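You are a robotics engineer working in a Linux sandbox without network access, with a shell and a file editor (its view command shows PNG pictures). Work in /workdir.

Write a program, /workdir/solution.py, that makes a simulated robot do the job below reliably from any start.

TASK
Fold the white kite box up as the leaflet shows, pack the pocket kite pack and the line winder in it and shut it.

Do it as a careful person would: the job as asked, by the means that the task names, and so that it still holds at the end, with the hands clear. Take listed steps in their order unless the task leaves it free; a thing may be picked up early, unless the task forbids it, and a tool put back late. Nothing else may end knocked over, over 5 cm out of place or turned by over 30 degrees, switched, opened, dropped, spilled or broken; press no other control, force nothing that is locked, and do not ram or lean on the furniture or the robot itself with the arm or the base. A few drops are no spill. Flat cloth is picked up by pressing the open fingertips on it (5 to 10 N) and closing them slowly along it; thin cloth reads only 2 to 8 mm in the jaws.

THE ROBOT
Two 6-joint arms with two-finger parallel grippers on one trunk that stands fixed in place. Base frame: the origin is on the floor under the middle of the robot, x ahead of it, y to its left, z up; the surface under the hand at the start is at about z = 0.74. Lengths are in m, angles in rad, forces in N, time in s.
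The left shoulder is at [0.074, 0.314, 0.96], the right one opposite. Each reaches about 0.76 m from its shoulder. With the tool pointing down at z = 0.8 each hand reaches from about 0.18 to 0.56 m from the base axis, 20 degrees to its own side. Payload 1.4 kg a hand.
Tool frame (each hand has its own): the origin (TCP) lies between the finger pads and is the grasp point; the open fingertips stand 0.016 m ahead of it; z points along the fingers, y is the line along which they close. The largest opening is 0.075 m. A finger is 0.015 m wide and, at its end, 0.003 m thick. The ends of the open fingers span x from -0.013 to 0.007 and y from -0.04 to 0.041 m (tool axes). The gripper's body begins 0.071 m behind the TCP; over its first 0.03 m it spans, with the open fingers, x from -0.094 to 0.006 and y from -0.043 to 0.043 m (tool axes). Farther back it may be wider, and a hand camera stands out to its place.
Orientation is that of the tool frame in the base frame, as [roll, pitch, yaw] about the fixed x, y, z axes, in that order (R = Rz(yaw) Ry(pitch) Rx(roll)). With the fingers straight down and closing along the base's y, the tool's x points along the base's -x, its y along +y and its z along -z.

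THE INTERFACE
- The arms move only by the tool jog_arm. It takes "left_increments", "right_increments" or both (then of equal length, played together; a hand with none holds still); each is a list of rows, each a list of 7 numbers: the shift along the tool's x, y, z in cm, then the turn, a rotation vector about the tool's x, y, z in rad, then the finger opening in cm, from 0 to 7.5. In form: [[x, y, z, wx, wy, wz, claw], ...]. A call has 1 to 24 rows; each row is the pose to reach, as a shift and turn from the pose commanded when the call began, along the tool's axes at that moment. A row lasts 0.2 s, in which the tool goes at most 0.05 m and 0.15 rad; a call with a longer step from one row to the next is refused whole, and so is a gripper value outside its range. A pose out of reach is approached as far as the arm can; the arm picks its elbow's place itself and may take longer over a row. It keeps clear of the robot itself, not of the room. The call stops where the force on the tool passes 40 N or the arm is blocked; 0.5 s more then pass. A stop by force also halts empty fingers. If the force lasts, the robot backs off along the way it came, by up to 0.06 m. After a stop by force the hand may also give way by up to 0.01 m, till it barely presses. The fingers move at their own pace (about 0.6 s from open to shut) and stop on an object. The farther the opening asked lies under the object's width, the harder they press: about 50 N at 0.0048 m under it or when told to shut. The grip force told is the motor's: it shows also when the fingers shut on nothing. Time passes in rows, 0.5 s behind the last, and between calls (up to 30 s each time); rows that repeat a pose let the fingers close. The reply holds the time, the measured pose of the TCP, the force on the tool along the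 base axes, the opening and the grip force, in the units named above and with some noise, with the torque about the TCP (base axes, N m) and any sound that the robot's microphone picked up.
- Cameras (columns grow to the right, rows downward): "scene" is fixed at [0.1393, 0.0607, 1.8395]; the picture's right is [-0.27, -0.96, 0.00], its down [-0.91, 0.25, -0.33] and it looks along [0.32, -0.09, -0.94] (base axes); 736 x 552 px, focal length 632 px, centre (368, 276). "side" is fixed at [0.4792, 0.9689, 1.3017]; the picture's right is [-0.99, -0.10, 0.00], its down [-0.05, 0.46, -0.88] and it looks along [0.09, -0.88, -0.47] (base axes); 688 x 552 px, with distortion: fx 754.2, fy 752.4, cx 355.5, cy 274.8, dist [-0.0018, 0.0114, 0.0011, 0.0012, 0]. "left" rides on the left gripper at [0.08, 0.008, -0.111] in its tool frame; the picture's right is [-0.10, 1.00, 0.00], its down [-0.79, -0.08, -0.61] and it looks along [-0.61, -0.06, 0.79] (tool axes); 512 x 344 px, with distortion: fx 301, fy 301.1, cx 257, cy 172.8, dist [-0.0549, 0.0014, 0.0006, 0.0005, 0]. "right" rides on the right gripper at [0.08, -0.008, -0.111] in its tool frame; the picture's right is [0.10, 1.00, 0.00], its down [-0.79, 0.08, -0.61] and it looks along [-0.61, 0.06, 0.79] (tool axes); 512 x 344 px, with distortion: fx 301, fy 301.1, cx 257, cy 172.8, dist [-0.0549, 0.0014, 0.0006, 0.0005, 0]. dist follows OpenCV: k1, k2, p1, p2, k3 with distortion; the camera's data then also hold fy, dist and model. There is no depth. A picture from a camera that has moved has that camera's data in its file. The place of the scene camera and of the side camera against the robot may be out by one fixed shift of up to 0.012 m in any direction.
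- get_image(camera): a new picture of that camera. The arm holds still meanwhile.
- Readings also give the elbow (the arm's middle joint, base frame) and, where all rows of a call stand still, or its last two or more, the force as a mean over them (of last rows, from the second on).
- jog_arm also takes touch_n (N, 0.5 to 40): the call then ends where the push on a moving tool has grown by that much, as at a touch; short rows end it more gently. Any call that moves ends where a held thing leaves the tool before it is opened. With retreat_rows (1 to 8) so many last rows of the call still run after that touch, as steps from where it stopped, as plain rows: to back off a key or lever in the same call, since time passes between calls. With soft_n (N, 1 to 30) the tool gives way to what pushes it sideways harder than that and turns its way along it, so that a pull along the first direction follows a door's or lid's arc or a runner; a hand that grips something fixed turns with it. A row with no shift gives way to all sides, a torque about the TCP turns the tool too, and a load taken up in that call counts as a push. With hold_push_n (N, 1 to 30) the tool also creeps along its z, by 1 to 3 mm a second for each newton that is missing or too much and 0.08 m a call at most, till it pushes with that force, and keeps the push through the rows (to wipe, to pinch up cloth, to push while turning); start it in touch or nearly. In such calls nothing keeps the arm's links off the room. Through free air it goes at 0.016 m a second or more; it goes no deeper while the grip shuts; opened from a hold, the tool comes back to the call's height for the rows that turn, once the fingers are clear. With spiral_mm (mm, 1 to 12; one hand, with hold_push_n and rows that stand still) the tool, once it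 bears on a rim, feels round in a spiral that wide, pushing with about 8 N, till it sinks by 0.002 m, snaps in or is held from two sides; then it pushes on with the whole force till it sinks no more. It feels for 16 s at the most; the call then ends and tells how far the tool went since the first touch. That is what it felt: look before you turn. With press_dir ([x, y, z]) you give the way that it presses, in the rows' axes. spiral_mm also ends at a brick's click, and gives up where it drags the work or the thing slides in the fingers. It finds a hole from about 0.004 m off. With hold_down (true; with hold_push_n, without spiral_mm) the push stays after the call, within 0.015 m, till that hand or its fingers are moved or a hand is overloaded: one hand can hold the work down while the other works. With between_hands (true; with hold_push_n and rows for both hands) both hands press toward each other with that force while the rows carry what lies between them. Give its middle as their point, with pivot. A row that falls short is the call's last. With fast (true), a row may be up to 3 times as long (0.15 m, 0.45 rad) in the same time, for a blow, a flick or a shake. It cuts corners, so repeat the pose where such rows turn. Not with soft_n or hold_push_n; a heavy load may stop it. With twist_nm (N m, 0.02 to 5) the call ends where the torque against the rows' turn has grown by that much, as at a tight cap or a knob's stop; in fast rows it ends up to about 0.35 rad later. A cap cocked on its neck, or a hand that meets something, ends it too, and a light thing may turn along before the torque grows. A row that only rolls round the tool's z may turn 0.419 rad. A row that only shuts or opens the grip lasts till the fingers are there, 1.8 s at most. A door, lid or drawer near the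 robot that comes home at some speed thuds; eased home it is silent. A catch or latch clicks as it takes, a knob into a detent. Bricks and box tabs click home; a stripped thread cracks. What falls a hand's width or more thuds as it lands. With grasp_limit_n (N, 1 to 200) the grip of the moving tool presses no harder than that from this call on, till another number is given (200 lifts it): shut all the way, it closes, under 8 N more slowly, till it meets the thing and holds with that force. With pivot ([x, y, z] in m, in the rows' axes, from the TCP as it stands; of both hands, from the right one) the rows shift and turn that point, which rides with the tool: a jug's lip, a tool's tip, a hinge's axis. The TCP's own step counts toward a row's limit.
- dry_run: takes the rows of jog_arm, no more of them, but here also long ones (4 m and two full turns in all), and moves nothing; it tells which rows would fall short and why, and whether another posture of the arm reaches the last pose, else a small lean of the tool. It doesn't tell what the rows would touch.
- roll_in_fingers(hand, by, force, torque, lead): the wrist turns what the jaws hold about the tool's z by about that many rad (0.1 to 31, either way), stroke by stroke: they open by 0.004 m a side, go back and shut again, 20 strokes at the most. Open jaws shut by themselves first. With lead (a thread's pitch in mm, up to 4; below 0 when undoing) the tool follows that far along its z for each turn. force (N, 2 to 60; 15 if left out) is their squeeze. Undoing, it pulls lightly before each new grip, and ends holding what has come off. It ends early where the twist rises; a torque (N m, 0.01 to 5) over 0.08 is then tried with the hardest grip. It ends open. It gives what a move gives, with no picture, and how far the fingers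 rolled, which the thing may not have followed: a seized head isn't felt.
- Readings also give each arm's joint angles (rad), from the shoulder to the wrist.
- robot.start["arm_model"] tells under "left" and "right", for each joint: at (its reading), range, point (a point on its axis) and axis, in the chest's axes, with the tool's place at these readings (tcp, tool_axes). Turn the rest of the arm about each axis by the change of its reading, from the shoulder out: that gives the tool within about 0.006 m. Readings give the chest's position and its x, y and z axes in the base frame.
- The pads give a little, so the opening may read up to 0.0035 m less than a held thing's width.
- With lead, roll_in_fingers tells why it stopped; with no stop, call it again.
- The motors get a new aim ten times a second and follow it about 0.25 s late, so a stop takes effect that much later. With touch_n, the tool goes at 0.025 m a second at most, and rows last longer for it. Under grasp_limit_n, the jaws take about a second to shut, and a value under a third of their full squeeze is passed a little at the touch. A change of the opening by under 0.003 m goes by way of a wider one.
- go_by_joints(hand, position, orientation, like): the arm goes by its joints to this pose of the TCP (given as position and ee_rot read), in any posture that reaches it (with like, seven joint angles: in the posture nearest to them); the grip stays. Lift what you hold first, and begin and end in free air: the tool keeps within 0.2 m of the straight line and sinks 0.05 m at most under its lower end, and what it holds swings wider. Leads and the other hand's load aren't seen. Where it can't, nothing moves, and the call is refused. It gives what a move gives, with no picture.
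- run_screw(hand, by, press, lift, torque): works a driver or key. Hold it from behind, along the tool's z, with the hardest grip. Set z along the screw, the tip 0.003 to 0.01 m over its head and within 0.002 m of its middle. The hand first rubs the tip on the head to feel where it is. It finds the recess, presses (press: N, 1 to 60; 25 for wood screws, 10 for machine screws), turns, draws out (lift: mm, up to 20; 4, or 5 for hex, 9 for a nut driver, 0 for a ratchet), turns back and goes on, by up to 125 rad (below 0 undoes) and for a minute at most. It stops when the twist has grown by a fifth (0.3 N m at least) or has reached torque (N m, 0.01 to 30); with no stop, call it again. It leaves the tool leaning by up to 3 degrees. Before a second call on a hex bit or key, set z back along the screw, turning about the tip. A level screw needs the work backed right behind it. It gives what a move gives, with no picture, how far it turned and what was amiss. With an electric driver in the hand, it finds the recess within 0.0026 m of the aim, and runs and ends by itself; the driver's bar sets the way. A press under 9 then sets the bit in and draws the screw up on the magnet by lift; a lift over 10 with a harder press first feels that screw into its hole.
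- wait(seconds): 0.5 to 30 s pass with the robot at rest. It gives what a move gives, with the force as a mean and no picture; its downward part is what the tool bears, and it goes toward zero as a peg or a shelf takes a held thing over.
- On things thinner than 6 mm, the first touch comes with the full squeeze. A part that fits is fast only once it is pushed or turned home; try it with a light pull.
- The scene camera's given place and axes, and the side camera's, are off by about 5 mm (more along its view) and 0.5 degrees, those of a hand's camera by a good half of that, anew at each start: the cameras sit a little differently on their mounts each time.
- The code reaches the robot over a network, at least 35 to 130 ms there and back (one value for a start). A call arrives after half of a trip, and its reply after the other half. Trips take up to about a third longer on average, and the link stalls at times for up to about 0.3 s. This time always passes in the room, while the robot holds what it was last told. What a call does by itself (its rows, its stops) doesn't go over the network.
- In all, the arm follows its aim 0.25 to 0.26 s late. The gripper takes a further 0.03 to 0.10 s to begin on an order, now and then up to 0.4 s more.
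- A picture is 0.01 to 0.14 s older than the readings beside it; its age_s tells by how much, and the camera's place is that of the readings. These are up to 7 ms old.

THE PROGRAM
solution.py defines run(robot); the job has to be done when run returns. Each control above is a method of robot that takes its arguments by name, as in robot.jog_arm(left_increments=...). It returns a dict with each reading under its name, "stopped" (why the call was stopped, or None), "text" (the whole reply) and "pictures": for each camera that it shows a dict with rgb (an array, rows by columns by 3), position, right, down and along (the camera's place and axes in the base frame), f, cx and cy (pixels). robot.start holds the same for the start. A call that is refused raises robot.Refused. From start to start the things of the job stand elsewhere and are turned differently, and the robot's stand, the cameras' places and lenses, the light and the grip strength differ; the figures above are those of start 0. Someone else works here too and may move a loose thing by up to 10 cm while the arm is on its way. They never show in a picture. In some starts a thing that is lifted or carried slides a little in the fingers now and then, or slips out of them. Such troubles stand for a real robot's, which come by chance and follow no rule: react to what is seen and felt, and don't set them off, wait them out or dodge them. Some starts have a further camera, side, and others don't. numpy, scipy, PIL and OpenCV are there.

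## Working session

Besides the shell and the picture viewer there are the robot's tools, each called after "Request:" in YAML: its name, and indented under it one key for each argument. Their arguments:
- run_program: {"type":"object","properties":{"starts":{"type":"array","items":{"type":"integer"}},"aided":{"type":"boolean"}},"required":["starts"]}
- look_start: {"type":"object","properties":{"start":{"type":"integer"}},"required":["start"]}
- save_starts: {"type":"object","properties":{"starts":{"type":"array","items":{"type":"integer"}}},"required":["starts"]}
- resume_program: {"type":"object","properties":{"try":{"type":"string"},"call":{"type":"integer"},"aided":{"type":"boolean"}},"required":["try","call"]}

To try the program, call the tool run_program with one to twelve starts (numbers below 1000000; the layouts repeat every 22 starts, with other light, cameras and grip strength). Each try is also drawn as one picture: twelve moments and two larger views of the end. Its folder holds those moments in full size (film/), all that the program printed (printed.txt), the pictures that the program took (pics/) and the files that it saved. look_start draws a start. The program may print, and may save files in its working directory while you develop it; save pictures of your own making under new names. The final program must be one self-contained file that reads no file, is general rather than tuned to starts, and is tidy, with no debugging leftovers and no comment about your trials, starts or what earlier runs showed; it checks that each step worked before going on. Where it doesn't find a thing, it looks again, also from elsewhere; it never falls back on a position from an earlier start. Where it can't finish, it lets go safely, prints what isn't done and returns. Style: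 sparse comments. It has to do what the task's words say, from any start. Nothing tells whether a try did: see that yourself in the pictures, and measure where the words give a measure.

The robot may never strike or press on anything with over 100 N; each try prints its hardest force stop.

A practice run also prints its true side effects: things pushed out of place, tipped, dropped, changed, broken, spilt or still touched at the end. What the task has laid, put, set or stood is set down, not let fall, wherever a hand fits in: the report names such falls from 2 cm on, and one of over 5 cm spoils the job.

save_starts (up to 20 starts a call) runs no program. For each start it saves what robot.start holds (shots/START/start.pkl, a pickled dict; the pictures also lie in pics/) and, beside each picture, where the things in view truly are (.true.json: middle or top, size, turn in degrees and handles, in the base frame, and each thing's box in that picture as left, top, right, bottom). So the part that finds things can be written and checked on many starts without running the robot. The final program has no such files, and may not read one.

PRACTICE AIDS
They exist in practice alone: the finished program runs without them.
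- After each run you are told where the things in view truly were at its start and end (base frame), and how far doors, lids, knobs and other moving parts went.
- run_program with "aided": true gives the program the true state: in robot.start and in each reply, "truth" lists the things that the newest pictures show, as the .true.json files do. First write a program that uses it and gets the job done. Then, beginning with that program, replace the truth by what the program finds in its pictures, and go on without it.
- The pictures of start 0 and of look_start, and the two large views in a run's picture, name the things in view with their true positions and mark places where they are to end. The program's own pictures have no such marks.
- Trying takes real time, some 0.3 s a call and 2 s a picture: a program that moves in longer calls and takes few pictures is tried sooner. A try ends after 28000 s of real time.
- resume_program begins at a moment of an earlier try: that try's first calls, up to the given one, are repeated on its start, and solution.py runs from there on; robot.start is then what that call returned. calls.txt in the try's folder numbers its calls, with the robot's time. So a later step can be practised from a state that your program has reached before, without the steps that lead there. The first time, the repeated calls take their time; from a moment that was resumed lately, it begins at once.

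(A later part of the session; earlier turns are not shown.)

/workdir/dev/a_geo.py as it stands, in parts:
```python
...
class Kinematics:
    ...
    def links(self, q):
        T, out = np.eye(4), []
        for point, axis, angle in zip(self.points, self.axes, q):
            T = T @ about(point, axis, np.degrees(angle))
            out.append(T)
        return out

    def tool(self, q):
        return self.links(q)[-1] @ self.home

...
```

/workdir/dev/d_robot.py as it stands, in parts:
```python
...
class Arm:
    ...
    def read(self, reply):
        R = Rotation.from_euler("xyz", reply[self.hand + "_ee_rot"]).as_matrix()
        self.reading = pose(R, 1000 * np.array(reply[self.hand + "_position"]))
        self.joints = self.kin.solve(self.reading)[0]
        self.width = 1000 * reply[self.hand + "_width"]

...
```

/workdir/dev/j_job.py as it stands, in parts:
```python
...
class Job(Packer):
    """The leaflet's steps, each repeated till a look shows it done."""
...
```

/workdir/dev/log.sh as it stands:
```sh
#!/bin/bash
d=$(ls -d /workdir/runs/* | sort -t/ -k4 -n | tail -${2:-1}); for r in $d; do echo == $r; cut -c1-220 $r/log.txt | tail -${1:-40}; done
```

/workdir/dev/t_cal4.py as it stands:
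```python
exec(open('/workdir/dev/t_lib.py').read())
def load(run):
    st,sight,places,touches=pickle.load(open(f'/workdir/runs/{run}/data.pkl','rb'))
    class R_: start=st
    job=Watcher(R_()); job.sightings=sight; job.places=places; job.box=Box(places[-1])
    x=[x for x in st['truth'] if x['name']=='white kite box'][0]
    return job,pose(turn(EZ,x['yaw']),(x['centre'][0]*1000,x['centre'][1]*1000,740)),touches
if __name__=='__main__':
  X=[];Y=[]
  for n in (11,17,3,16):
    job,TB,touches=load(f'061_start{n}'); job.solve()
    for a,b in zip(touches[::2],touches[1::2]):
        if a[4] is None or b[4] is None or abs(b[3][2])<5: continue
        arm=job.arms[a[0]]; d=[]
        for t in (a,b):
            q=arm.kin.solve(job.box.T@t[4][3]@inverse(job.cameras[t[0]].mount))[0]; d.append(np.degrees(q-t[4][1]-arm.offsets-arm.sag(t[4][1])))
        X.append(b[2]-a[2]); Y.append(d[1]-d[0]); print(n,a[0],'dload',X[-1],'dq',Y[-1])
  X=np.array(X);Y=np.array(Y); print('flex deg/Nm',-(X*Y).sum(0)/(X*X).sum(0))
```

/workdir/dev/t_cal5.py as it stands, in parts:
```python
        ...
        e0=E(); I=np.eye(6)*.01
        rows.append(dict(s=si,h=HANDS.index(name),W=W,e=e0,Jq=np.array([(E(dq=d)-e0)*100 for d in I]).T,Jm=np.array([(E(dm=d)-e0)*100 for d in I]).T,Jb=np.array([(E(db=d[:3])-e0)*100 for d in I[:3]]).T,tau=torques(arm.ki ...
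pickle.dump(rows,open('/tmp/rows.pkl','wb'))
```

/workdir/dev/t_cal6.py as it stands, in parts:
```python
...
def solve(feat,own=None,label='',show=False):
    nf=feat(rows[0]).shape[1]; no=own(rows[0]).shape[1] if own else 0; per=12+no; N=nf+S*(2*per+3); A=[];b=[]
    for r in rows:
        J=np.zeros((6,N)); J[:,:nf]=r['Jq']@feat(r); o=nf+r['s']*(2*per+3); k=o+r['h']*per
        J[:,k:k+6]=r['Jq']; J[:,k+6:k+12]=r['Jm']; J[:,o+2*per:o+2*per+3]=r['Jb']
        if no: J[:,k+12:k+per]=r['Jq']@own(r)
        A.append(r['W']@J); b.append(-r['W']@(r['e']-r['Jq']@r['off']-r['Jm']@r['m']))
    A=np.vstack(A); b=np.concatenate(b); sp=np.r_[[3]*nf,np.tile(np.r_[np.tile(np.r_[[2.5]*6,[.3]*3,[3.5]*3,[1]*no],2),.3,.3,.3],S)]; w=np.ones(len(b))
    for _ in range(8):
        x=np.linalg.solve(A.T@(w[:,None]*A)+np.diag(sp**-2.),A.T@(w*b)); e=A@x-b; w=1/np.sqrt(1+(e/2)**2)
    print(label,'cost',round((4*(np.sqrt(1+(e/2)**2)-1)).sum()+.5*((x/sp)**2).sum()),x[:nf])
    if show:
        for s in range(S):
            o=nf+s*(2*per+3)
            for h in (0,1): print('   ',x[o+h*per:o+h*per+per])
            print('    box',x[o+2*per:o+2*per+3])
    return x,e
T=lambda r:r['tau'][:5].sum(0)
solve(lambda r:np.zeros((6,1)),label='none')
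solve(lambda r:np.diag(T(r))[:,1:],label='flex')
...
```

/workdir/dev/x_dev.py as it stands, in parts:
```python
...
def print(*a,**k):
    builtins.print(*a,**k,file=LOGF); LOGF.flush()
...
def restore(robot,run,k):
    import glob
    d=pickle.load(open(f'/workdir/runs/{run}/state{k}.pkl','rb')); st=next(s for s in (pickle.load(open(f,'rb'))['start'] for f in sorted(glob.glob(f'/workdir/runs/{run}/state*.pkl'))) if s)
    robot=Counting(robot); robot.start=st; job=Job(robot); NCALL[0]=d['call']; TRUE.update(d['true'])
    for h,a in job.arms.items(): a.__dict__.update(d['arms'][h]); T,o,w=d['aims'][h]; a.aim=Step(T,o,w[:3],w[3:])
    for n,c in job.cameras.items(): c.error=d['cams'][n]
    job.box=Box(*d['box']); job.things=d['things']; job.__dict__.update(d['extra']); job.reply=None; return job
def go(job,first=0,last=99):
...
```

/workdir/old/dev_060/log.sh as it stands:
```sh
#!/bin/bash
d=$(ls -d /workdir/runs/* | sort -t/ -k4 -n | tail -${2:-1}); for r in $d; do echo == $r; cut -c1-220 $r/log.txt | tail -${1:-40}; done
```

```bash
cd /workdir; dev/log.sh 90 2
```

```text
== /workdir/runs/062_start0
5 blank [506, 100] 160 e[-2, -5]+0 
32 cal 11 60 [506, 100] 160 e[-8, -9]-1  [-1.7  0.6  0.7] [-0.5 -1.9  9.1]
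33 find pack [522, 354] -165 ([525, 366, 749], 16.0, 0)
34 find nder [529, -255] 10 ([544, -248, 748], 11.0, 0)
42 find nder [494, -366] 10 ([511, -361, 748], 10.0, 0)
52 blank [453, 93] 160 e[-8, -7]-1 
62 blank [441, 93] 161 e[-8, -7]-1 
107 cal 30 176 [441, 93] 161 e[-10, -9]-2  [-1.4  1.2  0.7] [-0.1 -1.9  8.2]
== state1 at call 107: find and place the blank (cpu 19)
124 raise_front [442, 94] 161 e[-12, -9]-2 front=28 q0.82
  TRACKFAIL T
137 raise_front [458, 111] 164 e[-11, -10]-2 front=86 fe+=-8(+8) fe-=-8(+8) q0.76
  TRACKFAIL fe- fe+ T
150 raise_front [463, 120] 166 e[-10, -10]-2 front=89 fe+=-15 fe-=-15 q0.84
  TRACKFAIL T
== state2 at call 150: raise the front wall (cpu 22)
170 raise_back [465, 125] 163 e[-10, -10]-1  q0.86
190 raise_back [464, 118] 164 e[-10, -9]-2  q0.84
210 raise_back [462, 112] 165 e[-10, -10]-2  q0.87
  TRACKFAIL T
229 raise_back [464, 117] 162 e[-10, -10]-1  q0.85
FAILED 229 Trouble('the back wall does not rise') ['raise_back:1529', 'attempts:1495']
    [464, 117] 162 
== /workdir/runs/062_start11
5 blank [427, 127] -88 e[2, 0]-0 
31 cal 11 57 [427, 127] -88 e[-2, -8]+0  [-1.  -2.4  8.6] [-0.9 -0.7  5.7]
32 find pack [485, 457] 42 ([482, 465, 749], -140.0, 0)
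33 find nder [505, -210] 90 ([510, -203, 748], 90.0, 0)
41 find nder [493, -368] 90 ([499, -363, 748], 90.0, 0)
50 blank [411, 117] -117 e[-2, -7]-1 
57 blank [413, 99] -160 e[-2, -7]-0 
67 blank [421, 86] 172 e[-2, -7]-1 
77 blank [425, 93] 164 e[-2, -7]-1 
124 cal 29 180 [425, 93] 164 e[-3, -6]-0  [-1.3 -2.4  7.3] [-1.1 -1.   7.3]
== state1 at call 124: find and place the blank (cpu 21)
141 raise_front [425, 92] 164 e[-5, -6]-0 front=27(-2) q0.82
154 raise_front [430, 94] 164 e[-5, -7]-0 front=86 fe+=-9(+9) fe-=-9(+9) q0.72
  TRACKFAIL fe- fe+
167 raise_front [428, 90] 163 e[-4, -7]+0 front=90 fe+=-17 fe-=-17 q0.79
== state2 at call 167: raise the front wall (cpu 23)
187 raise_back [428, 89] 163 tilt 6 e[-5, -9]-0 front=89(+4) fe+=-17(+4) q0.61
207 raise_back [428, 88] 163 tilt 6 e[-5, -9]-0 front=89(+4) fe+=-17(+5) q0.60
227 raise_back [427, 87] 163 tilt 7 e[-5, -10]-1 front=89(+5) fe+=-17(+5) q0.58
247 raise_back [426, 86] 163 tilt 6 e[-4, -9]-0 front=89(+4) fe+=-17(+4) q0.62
FAILED 247 Trouble('the back wall does not rise') ['raise_back:1529', 'attempts:1495']
    [426, 86] 163 tilt 6 
```

```bash
cd /workdir
python3 - <<'EOF'
p='/workdir/dev/t_cal6.py'; s=open(p).read()
s=s[:s.index("solve(lambda r:np.zeros")]
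s=s.replace("2),.3,.3,.3],S)]","2),BS],S)]").replace("S=4\n","S=4; BS=[.3,.3,.3]\n")
s+='''
for a,b in zip([None]+rows,rows):
    b['dq']=b['q']-a['q'] if a and a['h']==b['h'] and a['s']==b['s'] else np.zeros(6)
F=lambda r:np.diag(T(r))[:,1:5]
def boxes(x,nf,per=12):
    print('      box',*[x[nf+s*(2*per+3)+2*per:][:3] for s in range(S)])
for BS in ([.3,.3,.3],[3,30,30]):
    x,_=solve(F,label='flex'); boxes(x,4)
    x,_=solve(lambda r:np.c_[F(r),np.diag(np.tanh(r['dq']/.02))],label='flex+dirlash'); boxes(x,10)
    x,_=solve(lambda r:np.c_[F(r),np.diag(np.tanh(r['dq']/.02)*(np.abs(T(r))<.15)),np.diag(np.tanh(T(r)/.15))[:,1:]],label='flex+dirlash(free)+gravlash'); boxes(x,15)
    x,_=solve(lambda r:np.c_[F(r),np.diag(np.tanh(r['dq']/.02)),np.diag(r['q'])],label='flex+dirlash+gain'); boxes(x,16)
'''
open(p,'w').write(s)
EOF
python3 dev/t_cal6.py
```

```text
flex cost 1410 [0.05 0.05 0.77 0.24]
      box [ 0.55  1.81 -2.11] [-0.06  1.62 -0.6 ] [-0.24  1.12 -0.23] [0.21 0.12 1.03]
flex+dirlash cost 1139 [ 0.05  0.04  0.69  0.05 -0.15 -0.08 -0.09 -0.05 -0.08 -0.04]
      box [ 0.49  1.89 -1.8 ] [-0.12  1.51 -0.17] [-0.19  1.22 -0.29] [0.17 0.16 1.03]
flex+dirlash(free)+gravlash cost 1119 [ 0.04  0.03  0.52 -0.95 -0.15  0.    0.   -0.03 -0.1  -0.05 -0.33 -0.01  0.13  0.36 -0.57]
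      box [ 0.48  2.1  -1.88] [-0.12  1.51 -0.34] [-0.2   1.27 -0.34] [0.17 0.19 0.99]
flex+dirlash+gain cost 1097 [ 0.11 -0.02  0.73  2.75 -0.14 -0.07 -0.08 -0.05 -0.08 -0.06 -0.15 -0.5  -0.04  0.03  1.19  0.04]
      box [ 0.49  1.93 -1.59] [-0.14  1.49 -0.04] [-0.13  1.19 -0.25] [0.18 0.2  0.98]
flex cost 1042 [0.07 0.07 0.66 0.48]
      box [ 0.34  4.48 -4.58] [-0.31  4.5  -2.22] [-0.47  5.68  0.16] [ 2.96 14.2  24.73]
flex+dirlash cost 801 [ 0.06  0.06  0.6   0.29 -0.14 -0.06 -0.07 -0.05 -0.06 -0.05]
      box [ 0.27  4.69 -3.78] [-0.36  4.15 -1.19] [-0.39  5.54 -0.13] [ 2.7  13.46 22.71]
flex+dirlash(free)+gravlash cost 764 [ 0.05  0.05  0.42 -0.68 -0.14  0.    0.   -0.01 -0.09 -0.06 -0.67  0.16  0.14  0.35 -0.44]
      box [ 0.25  5.2  -3.89] [-0.35  4.13 -1.47] [-0.38  5.65 -0.42] [ 2.76 13.91 22.74]
flex+dirlash+gain cost 759 [ 0.05 -0.    0.66  2.83 -0.14 -0.05 -0.05 -0.04 -0.07 -0.06 -0.06 -0.27 -0.28 -0.08  1.14  0.02]
      box [ 0.24  4.92 -4.17] [-0.37  4.24 -1.59] [-0.34  5.83 -0.43] [ 2.67 13.07 22.56]
```

```bash
cd /workdir; python3 - <<'EOF'
p='/workdir/dev/t_cal5.py'; s=open(p).read()
s=s.replace("G=arm.kin.tool(qq)@cam.given))","G=arm.kin.tool(qq)@cam.given,links=arm.kin.links(qq),pts=arm.kin.points))")
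open(p,'w').write(s)
p='/workdir/dev/t_cal6.py'; s=open(p).read()
s=s.replace("J[:,k+12:k+per]=r['Jq']@own(r)","J[:,k+12:k+per]=own(r)")
s=s[:s.index("for BS in")]
s+='''
def shift(r,d): return np.r_[0,0,0,r['G'][:3,:3].T@d]
def rot(r,ax,p): return np.r_[r['G'][:3,:3].T@ax,r['G'][:3,:3].T@np.cross(np.radians(ax),r['G'][:3,3]-p)]
FL=lambda r:np.c_[F(r),np.diag(np.tanh(r['dq']/.02))]
I=np.eye(3)
def unit(v): return v/np.linalg.norm(v)
base=lambda r:np.array([shift(r,3*d) for d in I]).T
tilt=lambda r:np.array([rot(r,.3*d,r['pts'][0]) for d in I[:2]]).T
leng=lambda r:np.array([shift(r,2*r['links'][j][:3,:3]@unit(r['pts'][j+1]-r['pts'][j])) for j in (1,2)]).T
def show(x,nf,no,sc):
    per=12+no
    for s in range(S):
        o=nf+s*(2*per+3); print('      ',*[(x[o+h*per+12:o+h*per+per]*sc) for h in (0,1)],'mount',*[x[o+h*per+9:o+h*per+12].round(1) for h in (0,1)])
x,_=solve(FL,base,'base'); show(x,10,3,3)
x,_=solve(FL,tilt,'tilt')
x,_=solve(FL,leng,'leng'); show(x,10,2,2)
x,_=solve(FL,lambda r:np.c_[base(r),tilt(r)],'base+tilt'); show(x,10,5,np.r_[3,3,3,.3,.3])
x,_=solve(FL,lambda r:np.c_[base(r),leng(r)],'base+leng'); show(x,10,5,np.r_[3,3,3,2,2])
x,_=solve(FL,lambda r:np.c_[base(r),tilt(r),leng(r)],'all'); show(x,10,7,np.r_[3,3,3,.3,.3,2,2])
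EOF_=0
'''
open(p,'w').write(s)
EOF
python3 dev/t_cal5.py; python3 dev/t_cal6.py
```

```text
base cost 808 [ 0.06  0.05  0.6   0.27 -0.14 -0.07 -0.08 -0.05 -0.06 -0.05]
       [ 3.27  3.82 -0.78] [ 4.97  3.9  -2.3 ] mount [-1.5 -2.1  5.4] [-1.1  0.5  4.5]
       [-0.12 -0.2  -0.21] [3.34 3.13 0.51] mount [-0.1 -2.2 -3.5] [ 0.6  3.6 -4.9]
       [2.45 1.25 0.56] [ 6.3  -0.72  0.13] mount [-1.4 -2.6  2.2] [ 2.7 -2.3  5. ]
       [ 7.26 -6.11 -0.46] [-15.31  -5.66   0.84] mount [ 1.9 -1.6  6.6] [ 2.5  1.4 -3.6]Traceback (most recent call last):
  File "/workdir/dev/t_cal5.py", line 29, in <module>
    job.places=[TB]; job.box=Box(TB); job.solve(); print(n,len(job.sightings),'cost',round(job.result.cost),'box',job.result.x[-3:])
                                      ~~~~~~~~~^^
  File "<string>", line 107, in solve
    return func(*args, **kwargs)
    vector_fun = VectorFunction(
        fun_wrapped,
    ...<6 lines>...
        workers=workers
    )
    self._update_fun()
    ~~~~~~~~~~~~~~~~^^
    self.f = self.fun_wrapped(xp_copy(self.x))
             ~~~~~~~~~~~~~~~~^^^^^^^^^^^^^^^^^
    return np.atleast_1d(self.fun(x))
                         ~~~~~~~~^^^
    return self.f(x, *self.args, **self.kwargs)
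           ~~~~~~^^^^^^^^^^^^^^^^^^^^^^^^^^^^^^
  File "<string>", line 101, in misses
KeyError: 'side'
Traceback (most recent call last):
  File "/workdir/dev/t_cal6.py", line 42, in <module>
    x,_=solve(FL,tilt,'tilt')
        ~~~~~^^^^^^^^^^^^^^^^
  File "/workdir/dev/t_cal6.py", line 5, in solve
    nf=feat(rows[0]).shape[1]; no=own(rows[0]).shape[1] if own else 0; per=12+no; N=nf+S*(2*per+3); A=[];b=[]
                                  ~~~^^^^^^^^^
  File "/workdir/dev/t_cal6.py", line 35, in <lambda>
    tilt=lambda r:np.array([rot(r,.3*d,r['pts'][0]) for d in I[:2]]).T
                                       ~^^^^^^^
KeyError: 'pts'
```

```bash
cd /workdir && ls -la && ls -la dev && wc -l dev/*.py
```

```text
total 136
drwxr-xr-x 10 agent agent  4096 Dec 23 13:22 .
drwxr-xr-x 22 root  root   4096 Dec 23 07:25 ..
drwxr-xr-x  2 agent agent  4096 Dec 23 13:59 __pycache__
drwxr-xr-x  2 agent agent  4096 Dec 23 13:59 dev
drwxr-xr-x  3 agent agent  4096 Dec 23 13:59 old
drwxr-xr-x  2 agent agent  4096 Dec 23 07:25 pics
drwxr-xr-x 67 agent agent  4096 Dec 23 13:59 runs
drwxr-xr-x 24 agent agent  4096 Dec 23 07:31 shots
-rw-r--r--  1 agent agent 86453 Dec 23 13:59 solution.py
drwxr-xr-x  3 agent agent  4096 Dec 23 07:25 start0
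drwxr-xr-x  2 agent agent  4096 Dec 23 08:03 v
total 180
drwxr-xr-x  2 agent agent  4096 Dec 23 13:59 .
drwxr-xr-x 10 agent agent  4096 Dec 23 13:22 ..
-rw-r--r--  1 agent agent  4292 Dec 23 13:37 a_geo.py
-rw-r--r--  1 agent agent  6554 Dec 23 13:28 b_model.py
-rw-r--r--  1 agent agent 14923 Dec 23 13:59 c_fit.py
-rw-r--r--  1 agent agent  7353 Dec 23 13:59 d_robot.py
-rw-r--r--  1 agent agent  1601 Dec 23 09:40 dry.py
-rw-r--r--  1 agent agent    45 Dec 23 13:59 e1.py
-rw-r--r--  1 agent agent  1976 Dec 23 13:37 e2.py
-rw-r--r--  1 agent agent  5335 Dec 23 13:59 e_room.py
-rw-r--r--  1 agent agent  7687 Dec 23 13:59 f_sight.py
-rw-r--r--  1 agent agent 15504 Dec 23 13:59 h_fold.py
-rw-r--r--  1 agent agent 10356 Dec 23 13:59 i_pack.py
-rw-r--r--  1 agent agent  6924 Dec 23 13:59 j_job.py
-rw-r--r--  1 agent agent  3520 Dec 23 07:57 lib0.py
-rwxr-xr-x  1 agent agent   148 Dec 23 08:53 log.sh
-rwxr-xr-x  1 agent agent   151 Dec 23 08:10 mk.sh
-rw-r--r--  1 agent agent  2504 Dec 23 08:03 mosaic.py
-rw-r--r--  1 agent agent  1153 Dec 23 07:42 sheet.py
-rw-r--r--  1 agent agent  3259 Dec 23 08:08 t_cal.py
-rw-r--r--  1 agent agent  2303 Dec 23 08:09 t_cal2.py
-rw-r--r--  1 agent agent   995 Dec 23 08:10 t_cal3.py
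-rw-r--r--  1 agent agent  1012 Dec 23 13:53 t_cal4.py
-rw-r--r--  1 agent agent  2524 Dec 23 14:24 t_cal5.py
-rw-r--r--  1 agent agent  2568 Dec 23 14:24 t_cal6.py
-rw-r--r--  1 agent agent   887 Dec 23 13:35 t_find.py
-rw-r--r--  1 agent agent  1325 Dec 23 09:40 t_lib.py
-rw-r--r--  1 agent agent  1384 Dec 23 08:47 t_scan.py
-rw-r--r--  1 agent agent  1352 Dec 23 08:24 t_stiff.py
-rw-r--r--  1 agent agent  7480 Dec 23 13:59 x_dev.py
   136 dev/a_geo.py
   153 dev/b_model.py
   263 dev/c_fit.py
   170 dev/d_robot.py
    26 dev/dry.py
     2 dev/e1.py
    32 dev/e2.py
   115 dev/e_room.py
   158 dev/f_sight.py
   281 dev/h_fold.py
   199 dev/i_pack.py
   152 dev/j_job.py
    61 dev/lib0.py
    40 dev/mosaic.py
    22 dev/sheet.py
    48 dev/t_cal.py
    41 dev/t_cal2.py
    18 dev/t_cal3.py
    18 dev/t_cal4.py
    37 dev/t_cal5.py
    47 dev/t_cal6.py
    13 dev/t_find.py
    25 dev/t_lib.py
    27 dev/t_scan.py
    28 dev/t_stiff.py
   107 dev/x_dev.py
  2219 total
```

```bash
cd /workdir && cat dev/a_geo.py dev/b_model.py
```

```text
import re
from itertools import product

import cv2
import numpy as np
from scipy.optimize import least_squares
from scipy.spatial.transform import Rotation

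# Lengths are in mm. Box frame: u along the box, v toward the lid, z up from the table.
HANDS = ("left", "right")
SIDE = {"left": 1, "right": -1}
EX, EY, EZ = np.eye(3)


def vec(*a):
    return np.array(a, float)


def unit(v):
    v = np.asarray(v, float)
    return v / np.linalg.norm(v)


def wrap(a):
    return (a + 180.0) % 360.0 - 180.0


def sind(a):
    return np.sin(np.radians(a))


def cosd(a):
    return np.cos(np.radians(a))


def heading(v):
    return np.degrees(np.arctan2(v[1], v[0]))


def rotvec(v):
    return cv2.Rodrigues(np.asarray(v, float))[0]


def turn(axis, degrees):
    return rotvec(np.asarray(axis, float) * np.radians(degrees))


def log_rot(R):
    return cv2.Rodrigues(np.ascontiguousarray(R))[0][:, 0] if np.trace(R) < 2.99 else vec(R[2, 1] - R[1, 2], R[0, 2] - R[2, 0], R[1, 0] - R[0, 1]) / 2


def pose(R=None, p=(0, 0, 0)):
    T = np.eye(4)
    if R is not None:
        T[:3, :3] = R
    T[:3, 3] = p
    return T


def inverse(T):
    return pose(T[:3, :3].T, -T[:3, :3].T @ T[:3, 3])


def apply(T, points):
    return np.asarray(points, float) @ T[:3, :3].T + T[:3, 3]


def about(point, axis, degrees):
    R = turn(axis, degrees)
    return pose(R, point - R @ point)


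def blend(A, B, s):
    R = A[:3, :3] @ rotvec(s * log_rot(A[:3, :3].T @ B[:3, :3]))
    return pose(R, A[:3, 3] + s * (B[:3, 3] - A[:3, 3]))


def frame(z, x):
    z = unit(z)
    x = np.asarray(x, float)
    x = unit(x - z * (x @ z))
    return np.column_stack([x, np.cross(z, x), z])


class Kinematics:
    """Forward and inverse kinematics of one arm, from robot.start["arm_model"]."""
    JOINTS = [0, 1, 3, 4, 5, 6]

    def __init__(self, start, hand):
        model = start["arm_model"][hand]
        chest = 1000 * np.array(start["chest position"])
        self.side = SIDE[hand]
        self.range = np.array(model["range"])[self.JOINTS]
        self.points, self.axes = [], []
        T = np.eye(4)
        for j in self.JOINTS:
            point, axis = 1000 * np.array(model["point"][j]) + chest, unit(model["axis"][j])
            self.points.append(apply(T, point))
            self.axes.append(np.round(T[:3, :3] @ axis))
            T = T @ about(point, axis, -np.degrees(model["at"][j]))
        home = T @ pose(np.array(model["tool_axes"]).T, 1000 * np.array(model["tcp"]) + chest)
        self.home = pose(np.round(home[:3, :3]), home[:3, 3])
        self.wrist = vec(self.points[5][0], self.points[4][1], self.points[4][2])
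        self.wrist_in_tool = apply(inverse(self.home), self.wrist)

    def links(self, q):
        T, out = np.eye(4), []
        for point, axis, angle in zip(self.points, self.axes, q):
            T = T @ about(point, axis, np.degrees(angle))
            out.append(T)
        return out

    def tool(self, q):
        return self.links(q)[-1] @ self.home

    def solve(self, T):
        """Joint angles of the elbow-up posture and their least distance to a limit (rad)."""
        base, shoulder, elbow, pitch = self.points[:4]
        w = apply(T, self.wrist_in_tool) - vec(base[0], base[1], shoulder[2])
        yaw = np.arctan2(w[1], w[0])
        R = rotvec(-yaw * EZ) @ T[:3, :3]
        q5 = np.arccos(np.clip(-self.side * R[1, 2], -1, 1))
        slope = np.arctan2(R[0, 2], R[2, 2]) % (2 * np.pi)
        rest = (rotvec(slope * EY) @ rotvec(q5 * self.axes[4])).T @ R @ self.home[:3, :3].T
        q6 = np.arctan2(rest[0, 2], rest[0, 0])
        upper, fore, last = elbow - shoulder, pitch - elbow, self.wrist[2] - pitch[2]
        r = np.hypot(w[0], w[1]) - (shoulder[0] - base[0]) - last * np.sin(slope)
        h = w[2] - last * np.cos(slope)
        a, b = upper[2], np.hypot(fore[0], fore[2])
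        c = (r * r + h * h - a * a - b * b) / (2 * a * b)
        bend = np.arccos(np.clip(c, -1, 1))
        q2 = np.arctan2(r, h) - np.arctan2(b * np.sin(bend), a + b * np.cos(bend))
        q3 = bend - np.arctan2(fore[0], fore[2])
        q = vec(yaw * self.axes[0][2], q2, q3, slope - q2 - q3, q5, q6)
        stretch = bend - 0.25 if c < 1 else -0.25 - (c - 1)
        return q, min(np.min(q - self.range[:, 0]), np.min(self.range[:, 1] - q), stretch)


HALF = 1.5
TABLE = 740.0


def mirrored(half):
    return half + [(-u, v) for u, v in reversed(half)]


def make_panels():
    """name: (parent, point on the crease, crease axis, outline in the flat blank)."""
    notch = [(7.8, -107.5), (11, -115.3)]
    corner = [(76, 225), (76, 254), (74, 263), (69, 271), (62, 275.3), (55, 276.5)]
    panels = {
        "base": (None, None, None, mirrored([(93.3, -56.5), (93.3, 56.5)])),
        "front": ("base", (0, -56.5), -EX, mirrored([(2, -104.4)] + notch + [(90, -115.3), (90, -56.5)])),
        "back": ("base", (0, 56.5), EX, mirrored([(90, 56.5), (90, 115.4)])),
        "lid": ("back", (0, 115.4), EX, mirrored([(82, 115.4), (82, 225)])),
        "tuck": ("lid", (0, 225), EX, mirrored(corner)),
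    }
    ear = [(90, 59.5), (138, 59.5), (141.7, 63), (141.7, 97), (116.5, 111), (90, 113.6)]
    wing = [(82, 117.2), (90, 119), (103, 127.5), (115, 141), (131.3, 165), (131.3, 200), (82, 217)]
    for s in (1, -1):
        for name, parent, u, outline in (
                ("front ear", "front", 90, [(u, -v) for u, v in ear]),
                ("back ear", "back", 90, ear),
                ("wing", "lid", 82, wing),
                ("outer", "base", 93.3, [(93.3, -57.7), (152.3, -57.7), (152.3, 57.7), (93.3, 57.7)]),
                ("top", ("outer", s), 152.3, [(152.3, -54.3), (159.1, -54.3), (159.1, 54.3), (152.3, 54.3)]),
                ("inner", ("top", s), 159.1, [(159.1, -54), (215.5, -50.5), (215.5, 50.5), (159.1, 54)])):
            panels[name, s] = (parent, (s * u, 0), -s * EY, [(s * a, b) for a, b in outline])
    return panels


PANELS = make_panels()
NAMES = list(PANELS)
OUTLINES = [np.array(PANELS[n][3], float) for n in NAMES]
SLOTS = [np.array([(s * u, t * v) for u, v in ((84, 18), (88.3, 18), (88.3, 41), (84, 41))])
         for s in (1, -1) for t in (1, -1)]


def panel_poses(angles):
    """Pose of each panel's mid-plane in the box frame; points keep their flat (u, v, 0)."""
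    out = {"base": pose(None, (0, 0, HALF))}
    for name in NAMES[1:]:
        parent, point, axis, _ = PANELS[name]
        angle = angles.get(name, 0.0)
        out[name] = out[parent] @ about(vec(*point, 0), axis, angle) if angle else out[parent]
    return out


def inside(outline, points):
    a, b = outline, np.roll(outline, -1, 0)
    x, y = points[:, :1], points[:, 1:2]
    dy = np.where(a[:, 1] == b[:, 1], 1e-9, b[:, 1] - a[:, 1])
    cross = ((a[:, 1] > y) != (b[:, 1] > y)) & (x < a[:, 0] + (y - a[:, 1]) * (b[:, 0] - a[:, 0]) / dy)
    return cross.sum(1) % 2 == 1


def make_rim(spacing=4.5):
    """Points along every panel's border: panel, place, outward normal, panel across a crease."""
    rows = []
    for i, outline in list(enumerate(OUTLINES)) + [(0, slot) for slot in SLOTS]:
        hole = outline is not OUTLINES[i]
        for a, b in zip(outline, np.roll(outline, -1, 0)):
            count = int(np.linalg.norm(b - a) / spacing)
            normal = unit([b[1] - a[1], a[0] - b[0]])
            if inside(outline, np.array([(a + b) / 2 + 0.2 * normal]))[0] != hole:
                normal = -normal
            for k in range(count):
                p = a + (b - a) * (k + 0.5) / count
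                across = [j for j, o in enumerate(OUTLINES) if j != i and inside(o, np.array([p + 0.3 * normal]))[0]]
                rows.append((i, *p, *normal, across[0] if across else -1, hole))
    rows = np.array(rows)
    flat = np.zeros((len(rows), 1))
    return (rows[:, 0].astype(int), np.hstack([rows[:, 1:3], flat]), np.hstack([rows[:, 3:5], flat]),
            rows[:, 5].astype(int), rows[:, 6] > 0)


RIM_PANEL, RIM_POINT, RIM_NORMAL, RIM_ACROSS, RIM_SLOT = make_rim()


def carried(name):
    """The panel and all that hang on it."""
    return [name] + [n for child in NAMES if PANELS[child][0] == name for n in carried(child)]


RIM_MOVED = {name: np.isin(RIM_PANEL, [NAMES.index(n) for n in carried(name)]) for name in NAMES}


def first_hit(poses, origin, points):
    """Where each ray from origin through points first meets the card (1 = at the point)."""
    reach = np.full(len(points), np.inf)
    for T, outline in zip(poses, OUTLINES):
        o, d = (origin - T[:3, 3]) @ T[:3, :3], (points - origin) @ T[:3, :3]
        t = -o[2] / np.where(np.abs(d[:, 2]) < 1e-6, 1e-6, d[:, 2])
        at = o[:2] + t[:, None] * d[:, :2]
        near = np.flatnonzero((t > 0) & (t < reach) & (at > outline.min(0)).all(1) & (at < outline.max(0)).all(1))
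        if len(outline) > 4:
            near = near[inside(outline, at[near])]
        reach[near] = t[near]
    return reach


class Box:
    """Pose of the box and the angles of its creases."""

    def __init__(self, T, angles=None):
        self.T, self.angles = T, dict(angles or {})

    def poses(self):
        return [self.T @ T for T in panel_poses(self.angles).values()]

    def angle(self, name):
        return self.angles.get(name, 0.0)

    def bent(self, changes):
        return Box(self.T, {**self.angles, **changes})

    def crease(self, name, along=0.0):
        """Frame on a crease: x along it, y outward in the parent's plane, z the parent's inner side."""
        parent, point, axis, _ = PANELS[name]
        return self.T @ panel_poses(self.angles)[parent] @ pose(frame(EZ, axis), vec(*point, 0) + along * np.abs(axis))

    def corners(self):
        return np.vstack([apply(T, np.c_[o, np.zeros(len(o))]) for T, o in zip(self.poses(), OUTLINES)])

    def distance(self, points):
        best = np.full(len(points), np.inf)
        for T, outline in zip(self.poses(), OUTLINES):
            p = apply(inverse(T), points)
            edge = np.roll(outline, -1, 0) - outline
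            d = p[:, None, :2] - outline
            d -= edge * np.clip((d * edge).sum(2) / (edge * edge).sum(1), 0, 1)[..., None]
            aside = np.where(inside(outline, p), 0, (d * d).sum(2).min(1))
            best = np.minimum(best, np.sqrt(aside + p[:, 2] ** 2) - HALF)
        return best


def cuboid(xs, ys, zs):
    return np.array([(x, y, z) for x in xs for y in ys for z in zs], float)


def gripper_hulls(width):
    """Convex parts of the gripper in the tool frame."""
    tip, knee = cuboid((-7, 8), (0, 3), (15,)), cuboid((-30, 9), (0, 7.5), (-20,))
    bulge, root = cuboid((-58, 9), (0, 24), (-57,)), cuboid((-94, 9), (0, 24), (-76,))
    hulls = [cuboid((-94, 7), (-45, 45), (-70, -100))]
    for s in (1, -1):
        for part in ((tip, knee), (knee, bulge), (bulge, root)):
            hulls.append((np.vstack(part) + vec(0, width / 2, 0)) * vec(1, s, 1))
    return hulls
```

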